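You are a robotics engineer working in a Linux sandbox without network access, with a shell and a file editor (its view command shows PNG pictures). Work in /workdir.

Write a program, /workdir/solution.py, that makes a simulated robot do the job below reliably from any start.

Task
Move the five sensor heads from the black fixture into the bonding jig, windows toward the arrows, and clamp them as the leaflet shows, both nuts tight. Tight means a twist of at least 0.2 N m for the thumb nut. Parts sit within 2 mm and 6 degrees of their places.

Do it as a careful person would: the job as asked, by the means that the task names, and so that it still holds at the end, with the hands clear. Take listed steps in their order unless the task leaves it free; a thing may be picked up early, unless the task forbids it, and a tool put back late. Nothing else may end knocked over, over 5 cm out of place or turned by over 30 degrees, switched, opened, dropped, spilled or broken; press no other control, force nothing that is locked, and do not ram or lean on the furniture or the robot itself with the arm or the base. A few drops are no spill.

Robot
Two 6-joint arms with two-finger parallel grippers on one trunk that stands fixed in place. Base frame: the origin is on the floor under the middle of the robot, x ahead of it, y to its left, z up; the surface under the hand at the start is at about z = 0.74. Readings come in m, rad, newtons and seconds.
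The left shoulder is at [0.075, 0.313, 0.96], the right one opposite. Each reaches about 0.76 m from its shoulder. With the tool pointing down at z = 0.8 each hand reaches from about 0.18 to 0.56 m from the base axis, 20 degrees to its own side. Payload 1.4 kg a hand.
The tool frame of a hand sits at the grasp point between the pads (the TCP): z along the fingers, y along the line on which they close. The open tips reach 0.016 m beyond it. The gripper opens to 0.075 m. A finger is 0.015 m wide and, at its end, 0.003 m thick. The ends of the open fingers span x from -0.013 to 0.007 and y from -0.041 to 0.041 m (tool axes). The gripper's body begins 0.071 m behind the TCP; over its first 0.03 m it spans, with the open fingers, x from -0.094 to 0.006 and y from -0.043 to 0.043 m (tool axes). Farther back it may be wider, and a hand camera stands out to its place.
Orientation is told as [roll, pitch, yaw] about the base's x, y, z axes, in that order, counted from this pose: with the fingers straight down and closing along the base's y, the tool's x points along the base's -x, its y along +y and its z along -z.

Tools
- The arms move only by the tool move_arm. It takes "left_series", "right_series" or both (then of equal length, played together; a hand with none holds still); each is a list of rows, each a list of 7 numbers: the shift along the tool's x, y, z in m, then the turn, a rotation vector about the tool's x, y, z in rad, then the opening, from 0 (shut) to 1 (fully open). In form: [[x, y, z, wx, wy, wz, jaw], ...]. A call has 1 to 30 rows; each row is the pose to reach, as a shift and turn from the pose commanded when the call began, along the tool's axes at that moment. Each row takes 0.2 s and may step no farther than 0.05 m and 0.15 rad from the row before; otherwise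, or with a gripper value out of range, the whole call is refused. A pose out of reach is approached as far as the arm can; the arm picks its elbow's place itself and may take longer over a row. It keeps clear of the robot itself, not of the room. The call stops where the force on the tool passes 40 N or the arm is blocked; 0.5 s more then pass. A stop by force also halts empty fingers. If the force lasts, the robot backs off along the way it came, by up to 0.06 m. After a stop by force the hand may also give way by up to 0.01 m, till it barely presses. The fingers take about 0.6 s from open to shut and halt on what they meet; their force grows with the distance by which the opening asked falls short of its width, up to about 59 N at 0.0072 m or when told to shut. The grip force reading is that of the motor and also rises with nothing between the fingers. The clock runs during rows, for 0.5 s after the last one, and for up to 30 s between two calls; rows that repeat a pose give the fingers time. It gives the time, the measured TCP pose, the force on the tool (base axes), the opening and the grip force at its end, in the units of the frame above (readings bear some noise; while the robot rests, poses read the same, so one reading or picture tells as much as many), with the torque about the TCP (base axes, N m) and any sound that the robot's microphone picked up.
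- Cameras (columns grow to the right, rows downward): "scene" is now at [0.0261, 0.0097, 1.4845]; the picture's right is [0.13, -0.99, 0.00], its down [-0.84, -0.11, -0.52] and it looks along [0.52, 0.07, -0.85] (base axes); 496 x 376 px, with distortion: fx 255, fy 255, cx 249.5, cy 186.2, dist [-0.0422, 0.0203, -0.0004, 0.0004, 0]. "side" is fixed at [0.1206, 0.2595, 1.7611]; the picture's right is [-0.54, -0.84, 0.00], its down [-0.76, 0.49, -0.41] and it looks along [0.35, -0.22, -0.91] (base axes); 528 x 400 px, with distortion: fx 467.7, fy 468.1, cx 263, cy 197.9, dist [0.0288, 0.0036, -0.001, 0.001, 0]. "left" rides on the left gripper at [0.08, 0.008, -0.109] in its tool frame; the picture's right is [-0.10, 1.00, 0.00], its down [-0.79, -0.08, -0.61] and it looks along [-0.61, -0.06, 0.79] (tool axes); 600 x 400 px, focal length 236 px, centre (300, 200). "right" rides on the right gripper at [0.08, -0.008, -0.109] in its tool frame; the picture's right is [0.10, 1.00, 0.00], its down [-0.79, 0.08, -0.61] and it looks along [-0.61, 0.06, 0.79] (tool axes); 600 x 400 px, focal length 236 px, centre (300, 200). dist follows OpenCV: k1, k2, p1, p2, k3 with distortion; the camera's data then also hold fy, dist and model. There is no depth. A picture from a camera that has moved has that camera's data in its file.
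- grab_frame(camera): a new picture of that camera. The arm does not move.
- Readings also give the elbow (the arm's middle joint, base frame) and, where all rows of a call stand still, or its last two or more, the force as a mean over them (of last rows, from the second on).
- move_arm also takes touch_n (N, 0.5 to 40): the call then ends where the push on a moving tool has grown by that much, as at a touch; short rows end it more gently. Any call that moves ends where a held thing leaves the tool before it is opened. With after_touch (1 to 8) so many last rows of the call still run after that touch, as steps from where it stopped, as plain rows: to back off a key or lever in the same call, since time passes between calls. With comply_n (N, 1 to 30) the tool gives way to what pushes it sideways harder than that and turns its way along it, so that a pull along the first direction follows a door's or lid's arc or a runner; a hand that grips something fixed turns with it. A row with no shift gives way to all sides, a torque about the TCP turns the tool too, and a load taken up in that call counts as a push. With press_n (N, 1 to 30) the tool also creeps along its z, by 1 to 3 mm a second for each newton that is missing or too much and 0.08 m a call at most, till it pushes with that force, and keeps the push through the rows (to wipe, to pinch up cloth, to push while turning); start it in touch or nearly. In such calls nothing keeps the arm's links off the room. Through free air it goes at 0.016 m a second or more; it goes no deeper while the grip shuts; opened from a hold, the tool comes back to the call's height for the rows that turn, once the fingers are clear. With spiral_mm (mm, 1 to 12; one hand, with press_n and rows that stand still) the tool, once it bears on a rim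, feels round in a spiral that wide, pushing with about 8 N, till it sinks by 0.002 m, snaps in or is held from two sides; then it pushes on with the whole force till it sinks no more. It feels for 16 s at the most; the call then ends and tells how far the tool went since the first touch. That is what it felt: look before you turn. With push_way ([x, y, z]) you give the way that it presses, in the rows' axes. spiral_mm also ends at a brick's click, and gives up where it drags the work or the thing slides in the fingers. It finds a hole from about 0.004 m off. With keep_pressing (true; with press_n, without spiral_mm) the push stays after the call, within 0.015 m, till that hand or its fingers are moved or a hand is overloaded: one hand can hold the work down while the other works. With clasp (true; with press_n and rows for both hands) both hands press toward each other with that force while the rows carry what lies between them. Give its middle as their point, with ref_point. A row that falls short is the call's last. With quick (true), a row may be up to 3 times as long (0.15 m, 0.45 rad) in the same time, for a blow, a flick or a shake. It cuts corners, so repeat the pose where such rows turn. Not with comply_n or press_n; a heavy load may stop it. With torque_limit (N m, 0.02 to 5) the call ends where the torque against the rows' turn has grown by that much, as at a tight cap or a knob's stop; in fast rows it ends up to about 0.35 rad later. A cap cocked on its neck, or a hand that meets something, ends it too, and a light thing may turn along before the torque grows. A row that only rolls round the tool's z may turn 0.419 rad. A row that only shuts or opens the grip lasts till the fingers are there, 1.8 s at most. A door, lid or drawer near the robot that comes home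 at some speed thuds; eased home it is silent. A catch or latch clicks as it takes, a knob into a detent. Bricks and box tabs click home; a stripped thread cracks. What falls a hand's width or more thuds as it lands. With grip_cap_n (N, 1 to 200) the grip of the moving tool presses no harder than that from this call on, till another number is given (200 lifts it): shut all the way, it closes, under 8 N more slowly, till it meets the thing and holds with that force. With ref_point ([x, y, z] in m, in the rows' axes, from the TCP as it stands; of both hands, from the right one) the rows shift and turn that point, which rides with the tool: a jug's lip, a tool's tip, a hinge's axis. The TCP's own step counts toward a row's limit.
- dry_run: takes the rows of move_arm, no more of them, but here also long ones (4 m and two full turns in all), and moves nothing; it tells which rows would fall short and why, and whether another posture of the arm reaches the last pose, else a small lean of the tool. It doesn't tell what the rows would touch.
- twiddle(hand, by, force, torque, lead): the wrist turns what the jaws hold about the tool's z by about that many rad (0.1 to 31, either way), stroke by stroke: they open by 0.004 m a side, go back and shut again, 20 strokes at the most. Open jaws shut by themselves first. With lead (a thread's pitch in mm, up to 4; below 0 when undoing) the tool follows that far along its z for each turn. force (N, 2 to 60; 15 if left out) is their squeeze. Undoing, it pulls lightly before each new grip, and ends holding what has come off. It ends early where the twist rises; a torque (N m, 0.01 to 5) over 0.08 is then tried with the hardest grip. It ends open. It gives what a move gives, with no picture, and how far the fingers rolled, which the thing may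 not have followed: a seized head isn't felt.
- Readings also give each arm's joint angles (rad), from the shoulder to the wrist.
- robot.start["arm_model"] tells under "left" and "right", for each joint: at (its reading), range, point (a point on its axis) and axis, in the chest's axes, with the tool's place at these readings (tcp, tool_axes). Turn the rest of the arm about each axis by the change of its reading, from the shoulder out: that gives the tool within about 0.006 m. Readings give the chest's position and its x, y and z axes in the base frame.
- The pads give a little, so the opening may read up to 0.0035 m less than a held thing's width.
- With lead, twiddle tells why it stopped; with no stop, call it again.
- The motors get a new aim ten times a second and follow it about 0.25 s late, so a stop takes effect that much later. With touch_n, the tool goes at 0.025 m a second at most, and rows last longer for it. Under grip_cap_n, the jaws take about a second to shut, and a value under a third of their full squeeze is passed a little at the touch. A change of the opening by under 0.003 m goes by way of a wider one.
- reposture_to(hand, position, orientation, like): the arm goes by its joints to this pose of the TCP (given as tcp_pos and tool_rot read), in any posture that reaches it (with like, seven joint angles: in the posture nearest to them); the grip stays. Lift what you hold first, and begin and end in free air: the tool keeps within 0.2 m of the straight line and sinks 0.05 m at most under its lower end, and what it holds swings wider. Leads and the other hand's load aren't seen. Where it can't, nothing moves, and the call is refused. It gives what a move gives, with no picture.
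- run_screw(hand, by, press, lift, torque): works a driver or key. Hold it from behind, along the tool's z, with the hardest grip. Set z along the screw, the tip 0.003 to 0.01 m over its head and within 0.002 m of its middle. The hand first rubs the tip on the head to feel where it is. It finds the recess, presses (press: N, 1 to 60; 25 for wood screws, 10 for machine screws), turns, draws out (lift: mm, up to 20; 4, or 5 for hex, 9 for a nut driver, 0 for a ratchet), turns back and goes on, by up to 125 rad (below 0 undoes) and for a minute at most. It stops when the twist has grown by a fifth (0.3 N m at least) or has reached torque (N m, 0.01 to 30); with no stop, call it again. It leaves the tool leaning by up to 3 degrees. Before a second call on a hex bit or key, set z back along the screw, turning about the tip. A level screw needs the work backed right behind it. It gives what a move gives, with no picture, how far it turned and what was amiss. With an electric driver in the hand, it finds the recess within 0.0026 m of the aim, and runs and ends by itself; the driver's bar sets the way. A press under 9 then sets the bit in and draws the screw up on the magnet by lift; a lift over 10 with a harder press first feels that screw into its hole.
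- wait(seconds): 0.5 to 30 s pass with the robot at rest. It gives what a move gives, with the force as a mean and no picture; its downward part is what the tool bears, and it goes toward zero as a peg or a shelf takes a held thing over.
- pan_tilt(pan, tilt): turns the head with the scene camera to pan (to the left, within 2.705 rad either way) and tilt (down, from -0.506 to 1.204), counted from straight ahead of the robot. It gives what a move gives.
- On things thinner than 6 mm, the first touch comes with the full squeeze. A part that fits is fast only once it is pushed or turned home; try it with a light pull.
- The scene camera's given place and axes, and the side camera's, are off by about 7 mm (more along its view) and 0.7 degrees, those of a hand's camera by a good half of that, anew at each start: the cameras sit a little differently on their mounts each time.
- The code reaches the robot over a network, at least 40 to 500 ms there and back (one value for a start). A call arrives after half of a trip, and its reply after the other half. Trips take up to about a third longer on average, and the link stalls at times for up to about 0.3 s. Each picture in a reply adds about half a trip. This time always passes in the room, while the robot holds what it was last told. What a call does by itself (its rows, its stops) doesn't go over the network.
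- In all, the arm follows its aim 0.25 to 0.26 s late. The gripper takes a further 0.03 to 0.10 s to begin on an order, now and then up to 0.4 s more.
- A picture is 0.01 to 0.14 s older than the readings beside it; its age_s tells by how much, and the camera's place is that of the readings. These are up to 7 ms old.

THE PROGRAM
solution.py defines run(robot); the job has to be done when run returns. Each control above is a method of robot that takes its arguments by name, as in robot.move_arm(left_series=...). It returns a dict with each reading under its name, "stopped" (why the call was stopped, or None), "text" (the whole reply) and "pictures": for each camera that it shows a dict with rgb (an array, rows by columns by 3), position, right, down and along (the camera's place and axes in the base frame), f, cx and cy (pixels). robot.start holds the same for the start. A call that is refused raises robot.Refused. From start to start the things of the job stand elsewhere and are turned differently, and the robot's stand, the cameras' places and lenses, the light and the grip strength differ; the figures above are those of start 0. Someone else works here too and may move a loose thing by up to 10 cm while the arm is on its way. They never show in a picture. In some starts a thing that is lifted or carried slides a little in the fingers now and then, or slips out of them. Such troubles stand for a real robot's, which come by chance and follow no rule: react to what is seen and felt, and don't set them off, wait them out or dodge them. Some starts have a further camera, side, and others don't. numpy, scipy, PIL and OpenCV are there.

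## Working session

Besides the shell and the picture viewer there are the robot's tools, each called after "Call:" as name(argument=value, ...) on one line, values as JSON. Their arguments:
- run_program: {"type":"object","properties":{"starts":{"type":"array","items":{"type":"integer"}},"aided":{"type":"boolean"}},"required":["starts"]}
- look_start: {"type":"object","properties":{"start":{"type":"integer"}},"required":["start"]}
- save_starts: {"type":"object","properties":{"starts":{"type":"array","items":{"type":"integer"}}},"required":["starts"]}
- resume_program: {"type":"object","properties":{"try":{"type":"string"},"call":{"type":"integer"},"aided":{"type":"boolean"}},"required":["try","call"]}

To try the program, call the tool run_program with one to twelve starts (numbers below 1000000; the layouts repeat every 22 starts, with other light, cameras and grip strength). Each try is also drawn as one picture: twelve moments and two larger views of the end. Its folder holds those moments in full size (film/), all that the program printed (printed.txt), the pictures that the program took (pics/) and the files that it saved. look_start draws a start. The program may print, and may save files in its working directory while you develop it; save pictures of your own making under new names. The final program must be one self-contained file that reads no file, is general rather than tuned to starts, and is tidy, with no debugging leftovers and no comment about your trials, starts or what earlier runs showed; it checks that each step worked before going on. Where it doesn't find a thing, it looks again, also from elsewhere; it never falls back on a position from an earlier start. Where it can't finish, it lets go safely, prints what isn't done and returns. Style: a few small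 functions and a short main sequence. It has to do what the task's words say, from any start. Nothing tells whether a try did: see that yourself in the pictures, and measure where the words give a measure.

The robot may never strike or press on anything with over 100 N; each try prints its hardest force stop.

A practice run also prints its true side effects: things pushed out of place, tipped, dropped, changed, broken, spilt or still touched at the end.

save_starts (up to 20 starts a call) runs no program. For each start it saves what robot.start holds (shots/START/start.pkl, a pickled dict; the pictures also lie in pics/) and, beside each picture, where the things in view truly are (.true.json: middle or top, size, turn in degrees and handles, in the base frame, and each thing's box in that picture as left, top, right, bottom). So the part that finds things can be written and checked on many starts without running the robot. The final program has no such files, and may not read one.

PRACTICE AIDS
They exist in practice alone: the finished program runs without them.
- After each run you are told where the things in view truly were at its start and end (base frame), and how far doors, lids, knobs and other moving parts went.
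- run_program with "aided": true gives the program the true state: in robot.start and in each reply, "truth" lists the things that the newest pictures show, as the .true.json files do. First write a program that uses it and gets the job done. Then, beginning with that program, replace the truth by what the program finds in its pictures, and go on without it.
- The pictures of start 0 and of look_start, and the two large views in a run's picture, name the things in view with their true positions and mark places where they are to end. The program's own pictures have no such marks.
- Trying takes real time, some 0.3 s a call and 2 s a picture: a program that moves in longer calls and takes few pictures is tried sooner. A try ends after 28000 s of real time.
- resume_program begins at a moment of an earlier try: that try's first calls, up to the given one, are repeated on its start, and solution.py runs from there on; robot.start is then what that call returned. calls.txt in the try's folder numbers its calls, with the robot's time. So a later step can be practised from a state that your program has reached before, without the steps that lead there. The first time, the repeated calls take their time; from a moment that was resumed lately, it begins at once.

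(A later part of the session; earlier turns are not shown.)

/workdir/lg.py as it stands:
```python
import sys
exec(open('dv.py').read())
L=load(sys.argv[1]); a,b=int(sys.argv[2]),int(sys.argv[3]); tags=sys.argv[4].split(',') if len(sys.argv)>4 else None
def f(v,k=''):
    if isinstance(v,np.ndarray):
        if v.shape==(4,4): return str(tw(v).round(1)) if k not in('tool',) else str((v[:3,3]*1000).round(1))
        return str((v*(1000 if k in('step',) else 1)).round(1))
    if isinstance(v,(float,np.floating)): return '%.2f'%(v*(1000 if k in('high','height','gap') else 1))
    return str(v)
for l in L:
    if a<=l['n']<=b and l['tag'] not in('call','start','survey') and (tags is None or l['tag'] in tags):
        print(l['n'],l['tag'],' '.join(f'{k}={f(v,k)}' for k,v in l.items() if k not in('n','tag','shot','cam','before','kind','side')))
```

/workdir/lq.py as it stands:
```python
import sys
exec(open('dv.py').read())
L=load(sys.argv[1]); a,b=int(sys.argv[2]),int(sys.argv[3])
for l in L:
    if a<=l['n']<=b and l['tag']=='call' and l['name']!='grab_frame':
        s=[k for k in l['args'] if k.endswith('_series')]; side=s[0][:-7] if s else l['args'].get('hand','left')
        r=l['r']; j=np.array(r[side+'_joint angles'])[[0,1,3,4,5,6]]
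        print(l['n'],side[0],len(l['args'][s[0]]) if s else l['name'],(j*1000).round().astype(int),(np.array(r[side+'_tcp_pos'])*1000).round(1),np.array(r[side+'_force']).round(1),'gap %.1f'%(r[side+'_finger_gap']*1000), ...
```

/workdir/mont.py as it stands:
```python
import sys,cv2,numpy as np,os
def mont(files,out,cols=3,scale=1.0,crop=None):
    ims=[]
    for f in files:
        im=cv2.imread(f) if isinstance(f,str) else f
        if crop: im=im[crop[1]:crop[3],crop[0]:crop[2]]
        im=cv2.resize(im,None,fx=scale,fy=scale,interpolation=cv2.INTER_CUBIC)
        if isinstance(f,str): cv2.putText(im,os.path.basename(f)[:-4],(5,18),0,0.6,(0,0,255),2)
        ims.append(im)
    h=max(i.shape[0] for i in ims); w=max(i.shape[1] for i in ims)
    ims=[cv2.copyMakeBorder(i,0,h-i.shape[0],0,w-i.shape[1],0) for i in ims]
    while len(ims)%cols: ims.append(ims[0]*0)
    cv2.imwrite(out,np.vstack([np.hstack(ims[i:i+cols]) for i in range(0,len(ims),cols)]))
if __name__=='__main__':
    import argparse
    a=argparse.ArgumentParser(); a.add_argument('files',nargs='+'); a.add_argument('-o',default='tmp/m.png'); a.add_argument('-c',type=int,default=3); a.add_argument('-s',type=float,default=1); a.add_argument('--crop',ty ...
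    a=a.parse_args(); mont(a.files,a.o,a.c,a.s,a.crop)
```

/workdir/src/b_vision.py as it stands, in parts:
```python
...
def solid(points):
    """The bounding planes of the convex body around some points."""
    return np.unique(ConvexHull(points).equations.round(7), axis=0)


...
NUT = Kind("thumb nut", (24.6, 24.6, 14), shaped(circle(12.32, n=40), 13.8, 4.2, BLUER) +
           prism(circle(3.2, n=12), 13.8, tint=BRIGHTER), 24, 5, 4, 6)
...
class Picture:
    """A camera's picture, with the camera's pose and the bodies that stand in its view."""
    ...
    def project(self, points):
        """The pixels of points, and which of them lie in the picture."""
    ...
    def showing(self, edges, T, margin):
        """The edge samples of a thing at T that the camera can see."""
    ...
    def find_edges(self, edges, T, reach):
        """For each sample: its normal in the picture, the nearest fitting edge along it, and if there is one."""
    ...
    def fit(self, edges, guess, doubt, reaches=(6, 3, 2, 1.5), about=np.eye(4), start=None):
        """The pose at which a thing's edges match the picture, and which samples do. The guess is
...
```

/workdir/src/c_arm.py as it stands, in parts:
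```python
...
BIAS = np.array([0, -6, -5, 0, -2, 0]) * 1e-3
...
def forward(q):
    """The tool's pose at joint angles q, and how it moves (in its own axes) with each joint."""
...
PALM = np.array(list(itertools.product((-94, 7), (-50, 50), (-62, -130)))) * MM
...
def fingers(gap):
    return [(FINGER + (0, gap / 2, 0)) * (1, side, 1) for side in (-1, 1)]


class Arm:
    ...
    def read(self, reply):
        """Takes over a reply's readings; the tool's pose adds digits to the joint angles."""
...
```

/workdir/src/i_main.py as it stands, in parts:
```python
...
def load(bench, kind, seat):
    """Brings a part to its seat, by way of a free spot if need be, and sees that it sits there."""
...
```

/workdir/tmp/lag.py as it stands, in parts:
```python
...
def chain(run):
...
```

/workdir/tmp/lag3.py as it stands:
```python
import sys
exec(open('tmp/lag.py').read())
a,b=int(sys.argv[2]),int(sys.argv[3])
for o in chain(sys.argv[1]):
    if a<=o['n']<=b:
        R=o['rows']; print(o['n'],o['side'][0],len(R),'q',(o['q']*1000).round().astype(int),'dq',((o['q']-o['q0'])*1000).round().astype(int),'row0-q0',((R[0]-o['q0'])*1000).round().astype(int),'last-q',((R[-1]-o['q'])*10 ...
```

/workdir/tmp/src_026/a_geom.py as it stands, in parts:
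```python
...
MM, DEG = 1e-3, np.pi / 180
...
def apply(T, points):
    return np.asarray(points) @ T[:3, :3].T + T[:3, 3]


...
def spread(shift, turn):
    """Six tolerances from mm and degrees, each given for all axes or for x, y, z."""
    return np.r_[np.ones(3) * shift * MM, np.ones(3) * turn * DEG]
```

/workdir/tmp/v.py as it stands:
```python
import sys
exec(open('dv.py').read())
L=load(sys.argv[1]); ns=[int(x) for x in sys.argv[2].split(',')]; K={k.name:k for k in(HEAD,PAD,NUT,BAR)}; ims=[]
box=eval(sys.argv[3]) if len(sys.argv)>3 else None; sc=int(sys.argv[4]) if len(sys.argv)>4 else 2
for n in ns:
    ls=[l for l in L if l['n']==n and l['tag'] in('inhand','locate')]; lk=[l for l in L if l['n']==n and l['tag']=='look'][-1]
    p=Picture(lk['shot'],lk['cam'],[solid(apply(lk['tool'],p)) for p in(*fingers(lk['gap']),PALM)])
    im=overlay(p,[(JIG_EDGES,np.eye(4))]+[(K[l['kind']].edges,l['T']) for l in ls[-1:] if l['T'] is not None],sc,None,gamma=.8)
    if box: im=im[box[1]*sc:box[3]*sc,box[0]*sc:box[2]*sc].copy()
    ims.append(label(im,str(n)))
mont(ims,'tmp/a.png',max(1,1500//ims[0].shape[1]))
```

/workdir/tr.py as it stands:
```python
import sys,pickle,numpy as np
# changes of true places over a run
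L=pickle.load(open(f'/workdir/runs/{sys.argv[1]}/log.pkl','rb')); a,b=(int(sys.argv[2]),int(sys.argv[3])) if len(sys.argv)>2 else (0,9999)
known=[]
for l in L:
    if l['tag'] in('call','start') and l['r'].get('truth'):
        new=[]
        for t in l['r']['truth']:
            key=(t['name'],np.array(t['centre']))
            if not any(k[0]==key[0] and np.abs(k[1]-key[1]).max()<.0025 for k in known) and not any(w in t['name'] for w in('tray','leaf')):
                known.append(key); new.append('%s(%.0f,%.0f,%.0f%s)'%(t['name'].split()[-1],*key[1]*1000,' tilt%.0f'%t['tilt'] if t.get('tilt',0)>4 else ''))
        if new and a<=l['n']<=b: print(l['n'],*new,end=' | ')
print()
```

```bash
cd /workdir; python3 - <<'E'
import pickle
L=pickle.load(open('runs/029_start1/log.pkl','rb'))
for l in L:
    if l['tag']=='call' and l['n'] in (870,): print(l['r']['text'][:900])
L=pickle.load(open('runs/029_start12/log.pkl','rb'))
for l in L:
    if l['tag']=='call' and l['n'] in (401,571): print(l['r']['text'][:700])
E
python3 lq.py 029_start12 397 403; python3 tmp/lag3.py 029_start12 397 403
```

```text
time: 1603.7
left_tcp_pos: [0.1969, 0.5612, 0.9637]
left_tool_rot: [-0.002, -0.036, 0.941]
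left_force: [-0.2, 0.2, -1.9]
left_mean force: [0.01, -0.16, 0.27]
left_wrist_torque: [0.02, 0.02, 0.01]
left_finger_gap: 0.0748
left_finger_force: 0.1
left_joint angles: [-1.072, 0.222, 0.0, 1.637, 1.248, 1.564, -0.133]
left_elbow: [0.0971, 0.3691, 1.2181]
right_tcp_pos: [0.5464, -0.1038, 0.8071]
right_tool_rot: [0.005, -0.328, -0.793]
right_force: [0.5, 0.8, 0.4]
right_mean force: [0.66, 0.33, 0.17]
right_wrist_torque: [0.0, 0.03, 0.02]
right_finger_gap: 0.0353
right_finger_force: 0.1
right_joint angles: [0.403, 1.126, 0.0, 0.77, 1.117, 1.873, 1.176]
right_elbow: [0.2981, -0.1989, 1.0729]
right hand out of reach, approached as far as the arm can: row 1 (row 1: the arm can't take that pose from this posture; short by 0.0 m and 0.052 rad)
right joints allow a turn about the tool's z of: [0.873, -0.
time: 772.4
left_tcp_pos: [0.199, 0.5281, 0.9643]
left_tool_rot: [0.073, 0.086, 1.002]
left_force: [0.2, 0.5, 1.1]
left_wrist_torque: [0.02, 0.01, 0.01]
left_finger_gap: 0.0749
left_finger_force: 0.0
left_joint angles: [-0.983, 0.229, 0.0, 1.653, 1.347, 1.642, 0.019]
left_elbow: [0.1038, 0.3661, 1.2172]
right_tcp_pos: [0.3932, 0.0117, 0.7566]
right_tool_rot: [0.021, -0.663, -0.007]
right_force: [-1.7, -1.0, 3.6]
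right_wrist_torque: [-0.01, -0.01, -0.03]
right_finger_gap: 0.0316
right_finger_force: 0.3
right_joint angles: [0.86, 0.721, 0.0, 1.874, 0.063, 2.044, 0.742]
right_elbow: [0.1869, -0.153, 1.1581]
right joints allow a turn about the tool's z of: [1.222, -2.967]
chest position: [-0.000
time: 1084.2
left_tcp_pos: [0.355, 0.0528, 0.8252]
left_tool_rot: [0.058, -0.756, -1.232]
left_force: [-2.2, 0.4, 1.9]
left_wrist_torque: [0.0, 0.16, 0.03]
left_finger_gap: 0.009
left_finger_force: 0.1
left_joint angles: [0.59, 0.265, 0.0, 2.344, -0.143, 1.199, -0.487]
left_elbow: [0.134, 0.25, 1.2151]
right_tcp_pos: [0.1844, -0.5541, 0.9629]
right_tool_rot: [0.003, -0.003, -1.028]
right_force: [0.0, -0.1, 0.0]
right_wrist_torque: [-0.01, 0.0, 0.0]
right_finger_gap: 0.032
right_finger_force: 0.0
right_joint angles: [-1.107, 0.208, 0.0, 1.663, 1.269, 1.567, -0.079]
right_elbow: [0.093, -0.3671, 1.2181]
left joints allow a turn about the tool's z of: [1.571, -2.618]
chest position: [-0.0001, 0
397 r 6 [ 201 1197  888  375 1335 -489] [ 673.7 -155.6  777.4] [ 5.6  1.4 -2.2] gap 17.2 
398 r 13 [ 682  630 1648  229 1857  361] [475.4  -4.4 844.2] [ 4.7  3.8 -1.5] gap 17.2 
399 r 12 [ 860  689 1876   65 2042  744] [396.4  16.6 769.8] [0.2 0.2 2. ] gap 17.2 
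400 r 9 [ 860  714 1874   65 2042  742] [393.7  12.9 759.6] [-3.5 -4.4  7.1] gap 17.2 
401 r 5 [ 860  721 1874   63 2044  742] [393.2  11.7 756.6] [-1.7 -1.   3.6] gap 31.6 stopped in row 2 (right hand): the force on the tool passed its limit 
402 r 21 [ 782  569 2159 -291 1560   19] [368.9  10.5 770.1] [-0.1  1.6  1.9] gap 31.2 
403 r 9 [ 784  606 2159 -291 1560   21] [363.2   6.1 755.8] [-3.3 -4.1  6.6] gap 31.2 
397 r 6 q [ 201 1197  888  375 -236 -489] dq [  0 -30   1   0   0   0] row0-q0 [ -1 -52  -3   0   1   0] last-q [ -1 -39  -4   0   1   0]
398 r 13 q [ 682  630 1648  229  286  361] dq [ 481 -567  760 -146  522  850] row0-q0 [  1 -72 -36  56  -5   0] last-q [  3 -37  20  11  35  35]
399 r 12 q [ 860  689 1876   65  471  744] dq [ 178   59  228 -164  185  383] row0-q0 [ 64 -72  74  26  98 155] last-q [ 2 21  4 -5 15 12]
400 r 9 q [ 860  714 1874   65  471  742] dq [ 0 25 -2  0  0 -2] row0-q0 [ 1 30 -6 -1 -3 -1] last-q [ 1 43 -4 -1 -3  1]
401 r 5 q [ 860  721 1874   63  473  742] dq [ 0  7  0 -2  2  0] row0-q0 [ 1 -7 -4 -1 -3  1] last-q [  1 -14  -4   1  -5   1]
```

```bash
cd /workdir; cat tmp/lag.py | head -40; cat > tmp/lag5.py <<'E'
import sys
exec(open('tmp/lag.py').read())
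for run in ['029_start0','029_start1','029_start5','029_start12','029_start15']:
  for side in 'lr':
    up=[];dn=[]
    for o in chain(run):
        R=o['rows']
        if o['side'][0]!=side or len(R)<4: continue
        d=R[-1]-R[0]
        if abs(d[1])>.008 and np.abs(np.delete(d,1)).max()<.002:
            r=np.hypot(*forward(o['q'])[0][:2,3]); lag=(R[-1]-o['q'])[1]-BIAS[1]
            (up if d[1]<0 else dn).append((r,abs(lag)/(.064*r)))
    up=np.array(up)
    print(run,side,len(up),'up lag/friction pct',np.percentile(up[:,1],[5,25,50,75,95]).round(2),'near %.2f far %.2f'%(np.median(up[up[:,0]<.47,1]),np.median(up[up[:,0]>.5,1])))
E
python3 tmp/lag5.py 2>&1 | tail -12
```

```text
exec(open('dv.py').read())
def chain(run):
    L=pickle.load(open(f'/workdir/runs/{run}/log.pkl','rb')); cmd={}; q={}; out=[]
    for i,l in enumerate(L):
        if l['tag']!='call' or l['name']=='grab_frame' or 'left_joint angles' not in l['r']: continue
        r=l['r']; a=l['args']
        for side,s in(('left',1),('right',-1)):
            base=pose((.06,.3*s,.96)); j=np.array(r[side+'_joint angles']); qq=np.array([-s*j[0],j[1],j[3],j[4],-s*(j[5]-np.pi/2),-s*j[6]])
            if l['name']=='reposture_to' and a['hand']==side:
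                cmd[side]=pose(a['position'],Rotation.from_euler('xyz',a['orientation']).as_rotvec())@downward(0)
            if side+'_series' in a and side in cmd:
                rows=[backward(inv(base)@cmd[side]@pose(x[:3],x[3:6])) for x in a[side+'_series']]
                c0=backward(inv(base)@cmd[side]); x=a[side+'_series'][-1]; cmd[side]=cmd[side]@pose(x[:3],x[3:6])
                nxt=[m['tag'] for m in L[i+1:i+6] if m['n']==l['n']+1 and m['tag']!='call']
                out.append(dict(n=l['n'],side=side,rows=np.array(rows),c0=c0,q0=q.get(side),q=qq,nxt=nxt,gap=r[side+'_finger_gap']))
                if r['stopped']: cmd.pop(side)
            q[side]=qq
    return out
029_start0 l 23 up lag/friction pct [0.74 0.95 1.01 1.09 1.13] near 1.02 far 1.00
029_start0 r 24 up lag/friction pct [0.82 1.   1.1  1.19 1.31] near 1.05 far 1.07
029_start1 l 29 up lag/friction pct [0.7  0.92 1.   1.04 1.22] near 0.94 far 1.02
029_start1 r 33 up lag/friction pct [0.59 0.89 0.99 1.09 1.18] near 0.94 far 0.99
029_start5 l 28 up lag/friction pct [0.8  0.86 0.95 1.03 1.19] near 0.97 far 0.95
029_start5 r 18 up lag/friction pct [0.78 0.82 0.88 0.96 1.01] near 0.81 far 0.94
029_start12 l 55 up lag/friction pct [0.96 1.15 1.32 1.48 1.69] near 1.25 far 1.13
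029_start12 r 20 up lag/friction pct [0.82 0.92 1.01 1.23 1.44] near 1.05 far 1.01
029_start15 l 95 up lag/friction pct [0.8  0.93 1.02 1.12 1.27] near 0.86 far 1.02
029_start15 r 26 up lag/friction pct [0.67 0.74 0.84 0.93 1.1 ] near 0.74 far 0.86
```

```bash
cd /workdir; cat > tmp/lag6.py <<'E'
import sys
exec(open('tmp/lag.py').read())
for run in ['029_start0','029_start1','029_start5','029_start12','029_start15']:
  C=chain(run)
  for side in 'lr':
    up=[];dn=[];tr=[]
    for o in C:
        R=o['rows']
        if o['side'][0]!=side or len(R)<4 or o['q0'] is None: continue
        d=R[-1]-R[0]; r=np.hypot(*forward(o['q'])[0][:2,3]); lag=((R[-1]-o['q'])[1]-BIAS[1])/(.064*r)
        if abs(d[1])>.008 and np.abs(np.delete(d,1)).max()<.002:
            if d[1]<0: up.append(-lag)
            elif o['gap']>.02 and o['gap']<.06 and 'gauge' not in o['nxt'] and 'contact' not in o['nxt']: dn.append(lag)
        elif len(R)>8 and (R[-4]-R[-6])[1]>.01: tr.append(lag)
    f=lambda a:'%2d %.2f±%.2f'%(len(a),np.median(a),1.48*np.median(np.abs(a-np.median(a))))
    print(run,side,'up',f(up),' down',f(dn),' travel-down',f(tr))
E
python3 tmp/lag6.py 2>&1 | tail -12
```

```text
029_start0 l up 23 1.01±0.11  down 12 0.97±0.12  travel-down 78 0.91±0.17
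029_start0 r up 24 1.10±0.14  down 10 0.99±0.05  travel-down 79 0.90±0.17
029_start1 l up 29 1.00±0.12  down 15 1.00±0.14  travel-down 93 1.05±0.13
029_start1 r up 33 0.99±0.15  down 17 1.06±0.24  travel-down 99 0.96±0.14
029_start5 l up 28 0.95±0.13  down  9 1.07±0.06  travel-down 62 0.98±0.15
029_start5 r up 18 0.88±0.11  down  9 1.14±0.27  travel-down 59 1.01±0.15
029_start12 l up 55 1.32±0.25  down 11 1.05±0.22  travel-down 68 0.86±0.24
029_start12 r up 20 1.01±0.24  down 14 0.77±0.21  travel-down 50 0.85±0.25
029_start15 l up 95 1.02±0.14  down 16 1.00±0.12  travel-down 56 0.88±0.17
029_start15 r up 26 0.84±0.15  down  7 1.19±0.08  travel-down 34 1.05±0.17
```

```bash
cd /workdir; cat > tmp/st4.py <<'E'
import sys,pickle,numpy as np,collections
for run in sys.argv[1:]:
    L=pickle.load(open(f'/workdir/runs/{run}/log.pkl','rb')); d=collections.defaultdict(list)
    for l in L:
        if l['tag'] in('locate','inhand'): d[l['tag'][0]+':'+l['kind'].split()[-1]].append((round(l['share'],2),l['n']))
    print(run)
    for k,v in sorted(d.items()): print('   ',k,len(v),'med %.2f'%np.median([a for a,b in v]),' '.join('%.2f@%d'%x for x in sorted(v)[:7]))
E
python3 tmp/st4.py 029_start0 029_start1 029_start3 029_start5 029_start12 029_start15
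```

```text
029_start0
    i:bar 6 med 0.89 0.73@582 0.80@569 0.85@580 0.92@572 0.92@575 0.92@578
    i:head 37 med 0.85 0.67@178 0.75@181 0.79@149 0.79@183 0.79@185 0.79@190 0.80@133
    i:nut 20 med 0.84 0.73@645 0.77@618 0.80@605 0.80@608 0.80@610 0.81@623 0.81@655
    i:pad 36 med 0.82 0.73@477 0.74@347 0.75@475 0.76@388 0.77@344 0.77@484 0.78@383
    l:bar 12 med 0.94 0.81@588 0.87@586 0.89@555 0.90@539 0.91@536 0.93@560 0.94@541
    l:head 47 med 0.90 0.72@155 0.72@263 0.77@198 0.78@308 0.79@196 0.80@85 0.80@128
    l:nut 63 med 0.76 0.51@822 0.57@831 0.57@880 0.58@873 0.58@908 0.58@925 0.60@818
    l:pad 34 med 0.96 0.82@320 0.85@445 0.87@361 0.89@490 0.90@447 0.90@488 0.90@527
029_start1
    i:bar 6 med 0.88 0.80@606 0.81@604 0.88@598 0.88@602 0.90@591 0.90@595
    i:head 37 med 0.90 0.82@283 0.82@286 0.84@258 0.86@225 0.86@295 0.86@298 0.87@215
    i:nut 12 med 0.82 0.71@634 0.72@630 0.72@637 0.75@627 0.76@722 0.77@632 0.88@710
    i:pad 41 med 0.82 0.67@382 0.71@386 0.73@384 0.73@394 0.74@336 0.75@339 0.75@388
    l:bar 11 med 0.95 0.82@585 0.85@610 0.87@582 0.88@612 0.94@559 0.95@587 0.96@564
    l:head 44 med 0.88 0.74@89 0.74@146 0.74@179 0.74@202 0.75@229 0.78@122 0.80@192
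    l:nut 83 med 0.74 0.55@1046 0.57@1059 0.59@765 0.59@843 0.59@882 0.60@1040 0.61@751
    l:pad 43 med 0.95 0.00@491 0.33@493 0.44@495 0.81@442 0.82@420 0.83@312 0.84@51
029_start3
    l:bar 1 med 0.93 0.93@42
    l:head 28 med 0.70 0.28@61 0.28@99 0.28@158 0.41@75 0.42@140 0.54@122 0.58@152
    l:pad 2 med 0.97 0.93@40 1.00@38
029_start5
    i:bar 15 med 0.79 0.65@546 0.66@565 0.76@539 0.76@561 0.78@544 0.78@548 0.78@563
    i:head 39 med 0.88 0.69@240 0.69@243 0.73@238 0.73@245 0.76@233 0.76@236 0.82@61
    i:nut 17 med 0.84 0.69@657 0.70@660 0.71@597 0.71@650 0.72@662 0.78@653 0.79@592
    i:pad 37 med 0.89 0.77@492 0.77@498 0.79@283 0.79@312 0.79@367 0.79@501 0.81@372
    l:bar 7 med 0.78 0.68@44 0.72@515 0.77@569 0.78@571 0.90@523 0.91@520 0.93@517
    l:head 32 med 0.81 0.65@167 0.68@127 0.69@80 0.69@213 0.71@129 0.74@249 0.75@134
    l:nut 40 med 0.78 0.40@806 0.43@812 0.48@809 0.52@821 0.54@815 0.54@818 0.67@675
    l:pad 38 med 0.94 0.01@333 0.80@507 0.85@325 0.85@406 0.86@384 0.86@434 0.87@291
029_start12
    i:bar 71 med 0.88 0.72@601 0.72@611 0.75@604 0.76@607 0.77@609 0.79@801 0.82@742
    i:head 35 med 0.90 0.86@173 0.86@176 0.86@262 0.87@257 0.88@120 0.88@163 0.88@219
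    i:nut 15 med 0.89 0.78@859 0.78@907 0.84@904 0.88@842 0.88@845 0.88@848 0.89@914
    i:pad 48 med 0.86 0.78@339 0.78@438 0.78@471 0.80@374 0.80@442 0.80@453 0.80@455
    l:bar 23 med 0.78 0.56@583 0.56@589 0.56@592 0.57@586 0.57@595 0.57@597 0.60@643
    l:head 35 med 0.91 0.68@184 0.76@88 0.78@230 0.81@133 0.82@186 0.82@252 0.84@95
    l:nut 43 med 0.67 0.51@952 0.52@964 0.52@994 0.53@973 0.54@983 0.54@1003 0.55@937
    l:pad 40 med 0.96 0.83@353 0.85@320 0.86@314 0.88@502 0.89@38 0.91@500 0.92@548
029_start15
    i:head 46 med 0.83 0.70@191 0.74@215 0.75@186 0.76@202 0.76@204 0.76@211 0.76@213
    i:pad 306 med 0.71 0.55@761 0.56@892 0.57@1033 0.57@1043 0.58@1163 0.59@996 0.59@1012
    l:head 45 med 0.90 0.62@228 0.63@230 0.72@84 0.72@88 0.74@315 0.78@166 0.78@168
    l:nut 9 med 0.80 0.72@47 0.74@53 0.76@40 0.78@50 0.80@56 0.83@45 0.86@43
    l:pad 48 med 0.99 0.51@705 0.51@705 0.71@703 0.88@727 0.90@712 0.91@323 0.91@972
```

```bash
cd /workdir; cat > tmp/nut7.py <<'E'
import sys
exec(open('dv.py').read())
for run in ['029_start0','029_start1','029_start5','029_start12']:
    L=load(run); res=collections={}; sh=[]
    for l in L:
        if l['tag']=='look': lk=l
        if l['tag']=='locate' and l['kind']=='thumb nut' and l['T'][2,3]>.03 and lk['gap']<.05:
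            p=Picture(l['shot'],l['cam'],[solid(apply(lk['tool'],x)) for x in(*fingers(lk['gap']),PALM)])
            T=l['T']; seen=p.showing(NUT.edges,T,MM); normal,found,good=p.find_edges(seen,T,2.5)
            miss=-((p.project(apply(T,seen[:,:3]))[0]-found)*normal).sum(1)
            r=np.hypot(seen[:,0],seen[:,1]); cls=np.where(r<.005,'hole',np.where(seen[:,5]>.9,'side',np.where(seen[:,2]<.006,'bottom',np.where(seen[:,16]>0,'top-out','top-crease'))))
            for c in set(cls): res.setdefault(c,[]).append((good[cls==c].mean(),np.median(miss[(cls==c)&good]) if (good&(cls==c)).any() else 0,(good&(abs(miss)<.7))[cls==c].mean(),(cls==c).sum()))
            T2,m2=p.fit(NUT.edges,T,spread(np.array([3,3,3]),np.array([.05,.05,1])),(3,2,1.5,1.5)); sh.append((l['share'],m2.mean(),*(T2[:3,3]-T[:3,3])*1000))
    print(run,len(sh),'share, free share, shift',np.median(sh,0),np.std(sh,0))
    for c,v in sorted(res.items()): print('   ',c,np.median(v,0))
E
python3 tmp/nut7.py
```

```text
029_start0 40 share, free share, shift [ 0.71  0.75  0.07 -1.08  0.88] [0.09 0.1  0.77 0.76 0.79]
    bottom [ 0.94  0.01  0.65 18.  ]
    hole [ 1.   -0.19  0.92 12.  ]
    side [ 1.    0.43  0.62 12.  ]
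    top-crease [ 1.    0.44  0.63 18.  ]
    top-out [ 0.95  0.09  0.74 22.  ]
029_start1 54 share, free share, shift [ 0.69  0.72 -0.01 -1.13  1.04] [0.09 0.09 0.7  0.86 0.75]
    bottom [ 0.89  0.07  0.61 19.  ]
    hole [ 1.   -0.21  0.92 12.  ]
    side [ 1.    0.35  0.67 12.  ]
    top-crease [ 1.    0.54  0.6  19.  ]
    top-out [ 0.95  0.16  0.86 21.  ]
029_start5 22 share, free share, shift [ 0.73  0.75  0.   -0.43  0.37] [0.13 0.04 0.79 1.3  1.36]
    bottom [ 0.95 -0.05  0.76 19.  ]
    hole [ 1.   -0.42  0.75 12.  ]
    side [ 1.    0.36  0.5  12.  ]
    top-crease [ 1.    0.54  0.53 19.  ]
    top-out [ 1.    0.07  0.95 21.  ]
029_start12 26 share, free share, shift [ 0.63  0.66  0.65 -1.38  1.38] [0.06 0.06 0.61 1.09 0.97]
    bottom [ 1.    0.02  0.47 19.  ]
    hole [ 1.    0.03  0.92 12.  ]
    side [ 0.92  0.33  0.46 12.  ]
    top-crease [ 1.    0.09  0.87 19.  ]
    top-out [ 0.88  0.11  0.43 21.  ]
```

```bash
cd /workdir; python3 lg.py 029_start3 30 100 plan,line,depth,locate,early | cut -c1-150; python3 tmp/v.py 029_start3 57,61,73,75 '(150,80,450,300)' 2
```

```text
38 locate T=[ 144.7 -192.7  -12.    -0.    -0.    96.4] share=1.00
38 early what=pressure pad at=[ 146.6 -189.4  -12.    -0.    -0.    96.4] now=2.45 later=2.45
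40 locate T=[ 187.4 -162.9  -12.2    0.    -0.  -143.7] share=0.93
40 early what=pressure pad at=[ 189.9 -161.2  -12.     0.    -0.  -143.7] now=4.91 later=4.91
42 locate T=[ 93.2 -36.  -12.1  -0.    0.   97. ] share=0.93
42 early what=clamp bar at=[ 93.2 -36.  -12.   -0.    0.   97. ] now=4.88 later=4.88
48 locate T=[  29.1  174.7    0.2   -0.    -0.  -178.2] share=0.84
48 plan what=sensor head at=[  29.1  174.7    0.2   -0.    -0.  -178.2] arm=right grip=y270 l50 r-16 a0 to=[-160.   40.  -12.    0.    0.   90.] cost=
53 locate T=[  29.5  172.1   -0.8    0.    -0.  -177.7] share=0.68
53 line off=2.90 step=[  0.   -0.    0.   19.1  -8.1 -16.4] height=12.00
56 locate T=[  29.5  170.6    0.1    0.    -0.  -177.2] share=0.66
56 line off=1.82 step=[ 0.  -0.   0.  12.4  8.9 -8.9] height=8.80
58 locate T=[  29.5  170.9    0.1    0.    -0.  -178.1] share=0.71
59 line off=1.06 step=[ 0.   0.   0.  -1.4 -3.5 13.2] height=14.06
61 locate T=[ 34.3 179.5   0.2  -0.    0.  178.7] share=0.28
68 locate T=[  29.2  174.8    0.2   -0.    -0.  -177.6] share=0.79
68 plan what=sensor head at=[  29.2  174.8    0.2   -0.    -0.  -177.6] arm=right grip=y270 l50 r-16 a0 to=[-160.   40.  -12.    0.    0.   90.] cost=
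73 locate T=[  29.4  173.9   -0.8    0.    -0.  -177.8] share=0.71
73 line off=0.74 step=[ 0.   0.   0.  -1.6 -5.5 -4.7] height=11.20
75 locate T=[ 35.4 172.2   0.1  -0.    0.  177.7] share=0.41
82 locate T=[  29.2  174.7    0.2   -0.    -0.  -177.4] share=0.81
82 plan what=sensor head at=[  29.2  174.7    0.2   -0.    -0.  -177.4] arm=right grip=y270 l50 r-16 a0 to=[-160.   40.  -12.    0.    0.   90.] cost=
87 locate T=[  30.   171.8   -0.5    0.    -0.  -177.4] share=0.66
87 line off=2.59 step=[  0.   -0.    0.   19.1  12.  -13.7] height=9.86
90 locate T=[  29.6  170.6    0.1    0.    -0.  -178.7] share=0.64
91 line off=2.19 step=[ 0.  -0.   0.  12.7 12.9 14.6] height=9.85
94 locate T=[  29.6  172.5    0.1    0.    -0.  -177.9] share=0.75
94 line off=2.73 step=[  0.    0.    0.  -16.  -15.4  -7.5] height=10.63
97 locate T=[  29.5  171.8    0.3    0.    -0.  -177.6] share=0.71
97 line off=0.42 step=[ 0.  -0.   0.   0.8  0.7 -4.2] height=11.39
99 locate T=[  29.8  177.8    0.2    0.    -0.  -175.2] share=0.28Traceback (most recent call last):
  File "/workdir/tmp/v.py", line 6, in <module>
    ls=[l for l in L if l['n']==n and l['tag'] in('inhand','locate')]; lk=[l for l in L if l['n']==n and l['tag']=='look'][-1]
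                                                                          ~~~~~~~~~~~~~~~~~~~~~~~~~~~~~~~~~~~~~~~~~~~~~~~~^^^^
IndexError: list index out of range
```

View /workdir/tmp/a.png

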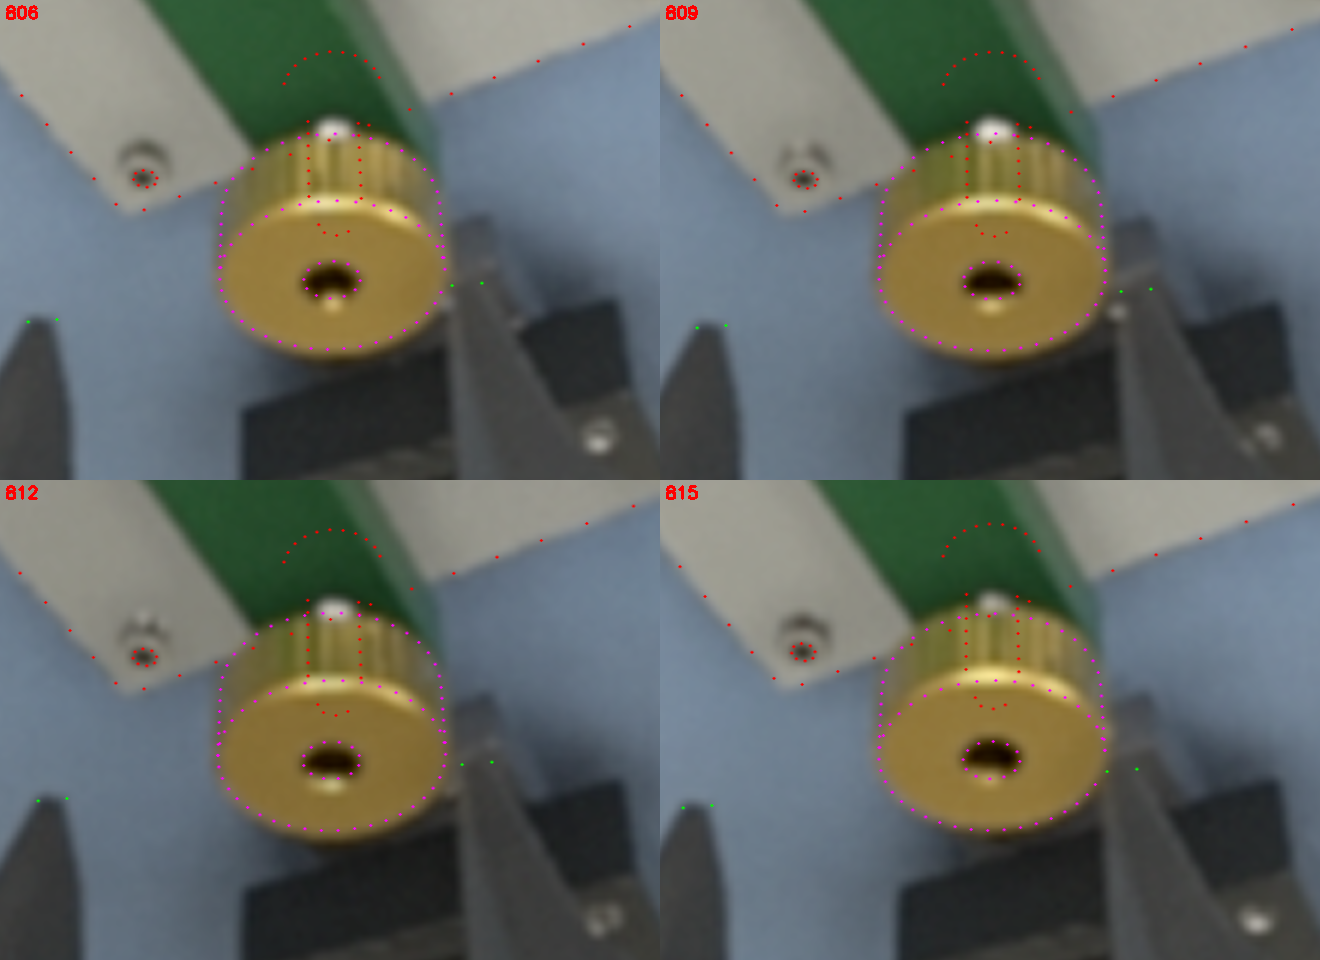

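```bash
cd /workdir; python3 tmp/v.py 029_start3 48,58,61,75 '(150,60,450,280)' 2
```

```text
(no output)
```

View /workdir/tmp/a.png

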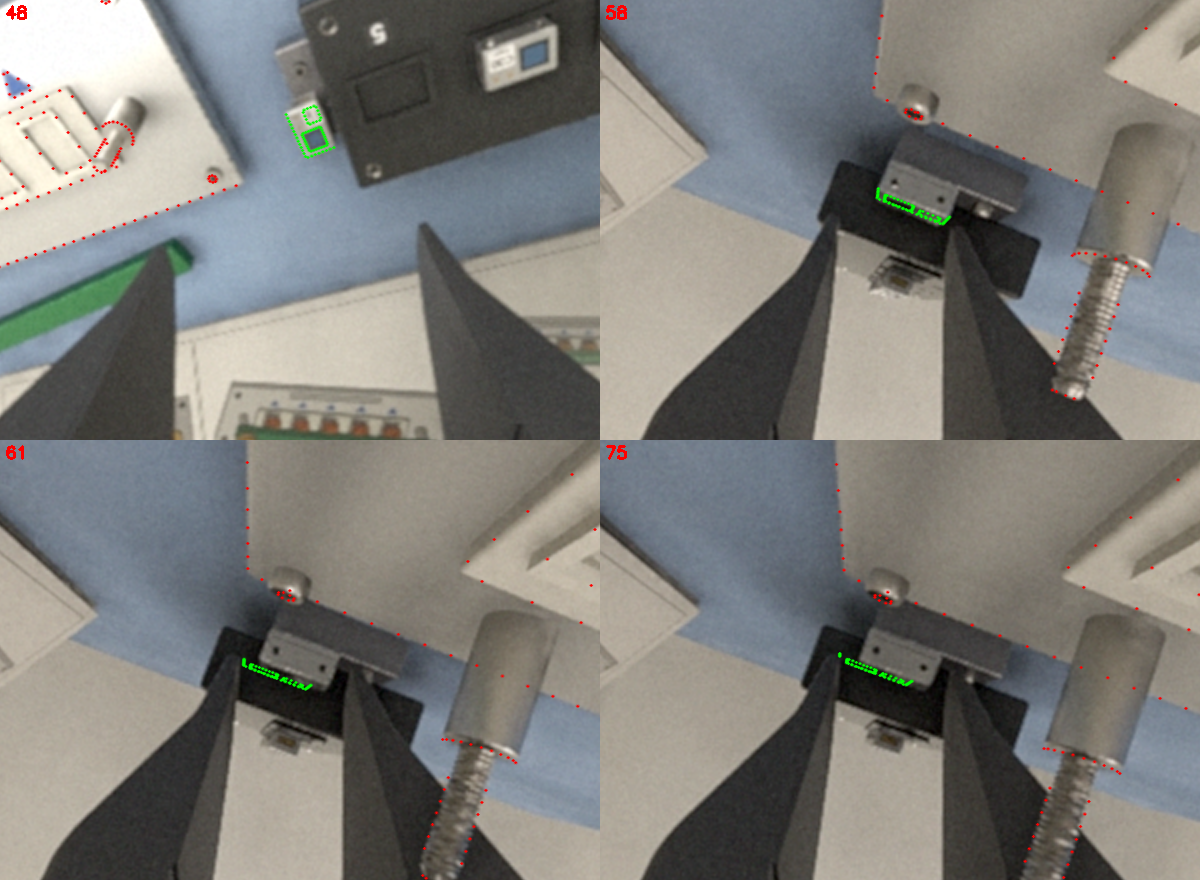

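```bash
cd /workdir; python3 lg.py 029_start15 395 452 plan,line,depth,locate | cut -c1-150; python3 lq.py 029_start15 400 425; python3 tr.py 029_start15 395 455
```

```text
399 locate T=[-135.  -310.4  -12.     0.    -0.  -126.7] share=0.95
399 plan what=pressure pad at=[-135.  -310.4  -12.     0.    -0.  -126.7] arm=right grip=y0 l35 r0 a0 to=[0.  0.  9.8 0.  0.  0. ] cost=2.19
401 locate T=[-137.3 -311.3  -13.3   -0.     0.    53.5] share=0.98
401 line off=2.47 step=[  0.   -0.    0.   16.2   5.9 -12.5] height=14.42
403 locate T=[-137.5 -310.7  -12.7   -0.     0.    53.8] share=1.00
403 line off=0.80 step=[ 0.  -0.   0.   3.2 -2.3 -2.2] height=13.23
413 locate T=[-136.6 -311.6  -13.1   -0.     0.    52.8] share=0.95
413 depth high=4.06 miss=[ 3.   2.8  2.8 -0.4 -1.   0.9]
415 locate T=[-136.4 -311.2  -12.4   -0.     0.    53.6] share=0.99
415 line off=0.74 step=[ 0.   0.   0.   0.5 -4.  -1.4] height=17.21
425 locate T=[-136.7 -311.6  -13.    -0.    -0.    52.8] share=0.94
425 depth high=4.04 miss=[ 3.2  2.7  2.7 -0.4 -1.   0.9]
427 locate T=[-136.5 -311.3  -12.2   -0.     0.    53.7] share=1.00
427 line off=0.64 step=[ 0.  -0.   0.   1.5 -3.  -2.7] height=18.04
437 locate T=[-137.2 -310.5  -12.9   -0.    -0.    52.6] share=0.94
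437 depth high=3.06 miss=[ 3.2  2.6  1.5 -0.1 -1.1  1.3]
439 locate T=[-136.8 -310.9  -12.4    0.     0.    53.6] share=1.00
439 line off=0.81 step=[ 0.  -0.   0.   2.8 -2.3 -0.1] height=17.18
449 locate T=[-136.9 -310.   -13.1   -0.    -0.    53.3] share=1.00
449 depth high=4.22 miss=[ 3.6  3.1  2.6 -0.6 -1.   0.7]
400 r 19 [ -35  389 2337  -82 1093 -841] [ 422.1 -264.9  782. ] [ 0.3 -0.8  2.8] gap 33.6 
402 r 2 [ -31  387 2337  -66 1100 -853] [ 419.8 -265.3  781.4] [-0.1  0.5 -0.9] gap 33.6 
404 r 8 [ -30  421 2339  -72 1101 -853] [ 414.3 -265.1  770.3] [-1.7  0.4  1.9] gap 33.6 
405 r 2 [ -31  417 2337  -68 1100 -853] [ 414.4 -265.2  771.2] [ 0.3  0.  -1.3] gap 33.6 
406 r 2 [ -31  417 2337  -68 1100 -853] [ 414.5 -265.5  771.2] [-0.5  0.  -1.2] gap 33.6 
407 r 2 [ -33  417 2337  -68 1100 -853] [ 414.6 -265.9  771.1] [-1.4  1.  -1.7] gap 33.6 
408 r 2 [ -33  417 2337  -68 1100 -853] [ 414.6 -265.8  771. ] [ 1.1 -0.2 -1.7] gap 33.6 
409 r 2 [ -33  417 2337  -68 1100 -853] [ 414.6 -265.7  771.2] [ 1.7  0.2 -1.2] gap 33.6 
410 r 2 [ -33  417 2337  -68 1100 -853] [ 414.6 -266.   771.2] [ 0.   0.4 -1.7] gap 33.6 
411 r 2 [ -35  417 2337  -68 1100 -853] [ 414.9 -266.6  771.5] [-0.3  0.4 -2.1] gap 33.6 
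412 r 2 [ -35  417 2337  -68 1100 -853] [ 414.9 -266.6  771.4] [ 0.9  0.9 -0.1] gap 33.6 
414 r 8 [ -33  374 2335  -65 1100 -853] [ 422.6 -266.1  786.1] [ 2.5  0.6 -3.1] gap 33.6 
416 r 10 [ -33  421 2337  -72 1100 -853] [ 414.5 -265.8  770.3] [-2.8 -0.6  3.7] gap 33.6 
417 r 2 [ -31  419 2337  -70 1100 -853] [ 414.8 -265.1  771.1] [0.6 0.  0.2] gap 33.6 
418 r 2 [ -31  417 2337  -70 1100 -853] [ 414.9 -265.4  771.2] [ 0.9 -1.1 -1.3] gap 33.6 
419 r 2 [ -31  417 2337  -68 1100 -853] [ 414.9 -265.2  771.3] [-0.2 -0.5 -0.9] gap 33.6 
420 r 2 [ -30  417 2337  -68 1100 -852] [ 414.9 -264.8  771.5] [ 0.1  0.8 -1.3] gap 33.6 
421 r 2 [ -31  417 2337  -68 1100 -853] [ 415.  -265.5  771.3] [ 1.4 -0.5 -1.5] gap 33.6 
422 r 2 [ -31  417 2337  -68 1100 -853] [ 415.  -265.5  771.5] [ 1.7  0.2 -1.2] gap 33.6 
423 r 2 [ -31  417 2337  -68 1100 -853] [ 414.9 -265.4  771.5] [ 1.6 -1.1 -2.3] gap 33.6 
424 r 2 [ -35  417 2337  -68 1100 -853] [ 414.8 -266.2  771.6] [ 1.3  0.  -2.2] gap 33.6 
```

```bash
cd /workdir; python3 tmp/v.py 029_start15 399,413,449,467 '(0,0,600,400)' 1; python3 - <<'E'
import cv2,glob
a=cv2.imread('/workdir/tmp/a.png'); print(a.shape); print(sorted(glob.glob('/workdir/runs/029_start15/film/*'))[:20])
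E
```

```text
(800, 1200, 3)
['/workdir/runs/029_start15/film/00_0s.png', '/workdir/runs/029_start15/film/01_55s.png', '/workdir/runs/029_start15/film/02_131s.png', '/workdir/runs/029_start15/film/03_204s.png', '/workdir/runs/029_start15/film/04_376s.png', '/workdir/runs/029_start15/film/05_540s.png', '/workdir/runs/029_start15/film/06_678s.png', '/workdir/runs/029_start15/film/07_799s.png', '/workdir/runs/029_start15/film/08_1033s.png', '/workdir/runs/029_start15/film/09_1264s.png', '/workdir/runs/029_start15/film/10_1620s.png', '/workdir/runs/029_start15/film/11_1716s.png']
```

View /workdir/tmp/a.png

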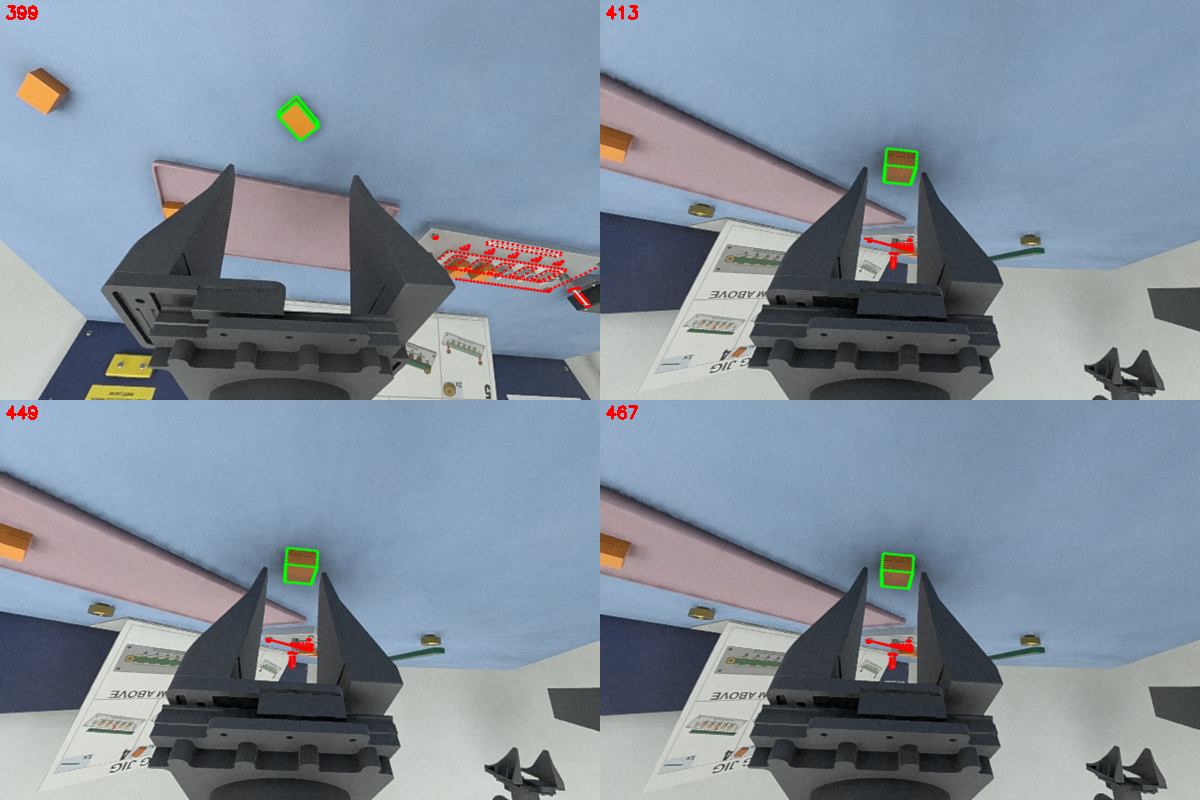

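```bash
cd /workdir; cat > tmp/lag7.py <<'E'
import sys
exec(open('tmp/lag.py').read())
for run in ['029_start0','029_start1','029_start5','029_start12','029_start15','029_start3']:
  C=chain(run); line=''; prev=None
  for o in C:
        R=o['rows']
        if o['q0'] is None: continue
        d=R[0]-R[-1]
        if len(R)==2 and d[1]>.015 and np.abs(np.delete(d,1)).max()<.002:
            r=np.hypot(*forward(o['q'])[0][:2,3])
            if prev is None or o['n']!=prev+1: line+='\n   %d%s r%.2f lag%d:'%(o['n'],o['side'][0],r,1000*((last['rows'][-1]-last['q'])[1]-BIAS[1]))
            line+=' %d>%d'%(1000*((R[0]-o['q0'])[1]-BIAS[1]),round(1000*(o['q']-o['q0'])[1])); prev=o['n']
        last=o
  print(run,line)
E
python3 tmp/lag7.py 2>&1 | cut -c1-110 | head -90
```

```text
029_start0 
   79l r0.47 lag29: 39>-2 44>0 47>0 50>0 53>0 56>2
   169l r0.46 lag34: 39>5 42>-2 46>2 49>3
   214l r0.46 lag29: 39>7
   229l r0.46 lag32: 39>5
   322r r0.40 lag29: 33>-2 37>0 39>0 42>0 45>0 48>2 51>3
   461r r0.32 lag24: 26>-1 29>-2 32>0 34>2 36>1 38>2
   820l r0.48 lag33: 40>9
029_start1 
   132l r0.51 lag35: 44>4
   521l r0.44 lag29: 37>0 41>0 44>0 47>0 50>2
   622r r0.38 lag27: 32>2
   684l r0.43 lag32: 36>-1 39>0 41>0 44>0 48>0 51>-2 55>0 58>2
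   698l r0.43 lag33: 36>2 39>0 42>0 45>0 48>0 51>0 54>1 57>6
   737r r0.53 lag36: 44>-2 49>0 53>0 57>5 62>0 65>5
   903l r0.53 lag44: 44>-2 48>0 52>0 56>0 60>0 63>0 66>2 71>0
   1006l r0.53 lag36: 45>-2 49>0 53>0 56>0 60>2 63>0 67>3
   1051r r0.53 lag38: 45>0 48>-2 53>0 57>3 61>0 64>0 68>0 72>4
029_start5 
   92l r0.46 lag31: 39>0 42>0 45>0 48>0 52>2 54>2
   182l r0.47 lag35: 39>0 43>0 47>2 49>0 53>0 56>0 59>0 62>0
   262r r0.42 lag30: 35>-2 39>0 42>2 44>-2 48>2 50>0 55>5
   342r r0.30 lag23: 25>0 28>0 30>0 32>0 34>0 36>0 38>0 40>0
   354r r0.30 lag23: 25>-2 28>0 30>0 32>0 34>0 36>0 38>3 40>2
   398r r0.25 lag21: 21>0 23>0 25>0 26>0 28>0 30>0 32>0 33>2
   449r r0.55 lag39: 45>0 50>0 54>0 58>0 62>0 66>0 70>2
   522l r0.55 lag39: 47>2
029_start12 
   58l r0.46 lag31: 39>0 42>0 46>0 49>-2 53>2 56>3 60>2
   101l r0.46 lag35: 39>2 42>-2 45>2 49>0 52>0 55>1 59>0 63>5
   148l r0.46 lag35: 39>2 43>-2 46>0 49>0 53>5 56>4 59>2
   201l r0.47 lag38: 40>2 43>-2 48>2 50>-2 54>2 56>0 60>4 63>7
   245l r0.47 lag38: 40>2 43>-2 47>2 49>0 53>0 56>3 61>5
   637l r0.49 lag35: 42>0 46>0 49>0 52>2 55>1 60>7
029_start15 
   55l r0.66 lag44: 56>5
   136l r0.51 lag34: 43>-4 48>0 51>2 54>0 58>0 61>5
   250l r0.51 lag34: 43>2
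   405r r0.36 lag29: 29>-4 33>0 35>0 38>0 41>0 43>0 46>0 48>0
   417r r0.36 lag27: 30>-2 32>-2 36>0 38>0 40>0 43>0 45>0 48>0
   429r r0.36 lag26: 30>-3 33>0 36>0 38>0 40>0 43>0 45>0 48>2
   441r r0.36 lag27: 30>-2 33>0 35>-2 39>0 41>0 44>0 46>0 48>0
   461r r0.36 lag27: 29>-4 33>2 35>-2 38>2 40>0 43>7
   617l r0.45 lag31: 37>0
   720r r0.49 lag35: 42>-2 45>0 48>0 52>-2 56>0 60>4 62>3
029_start3 
```

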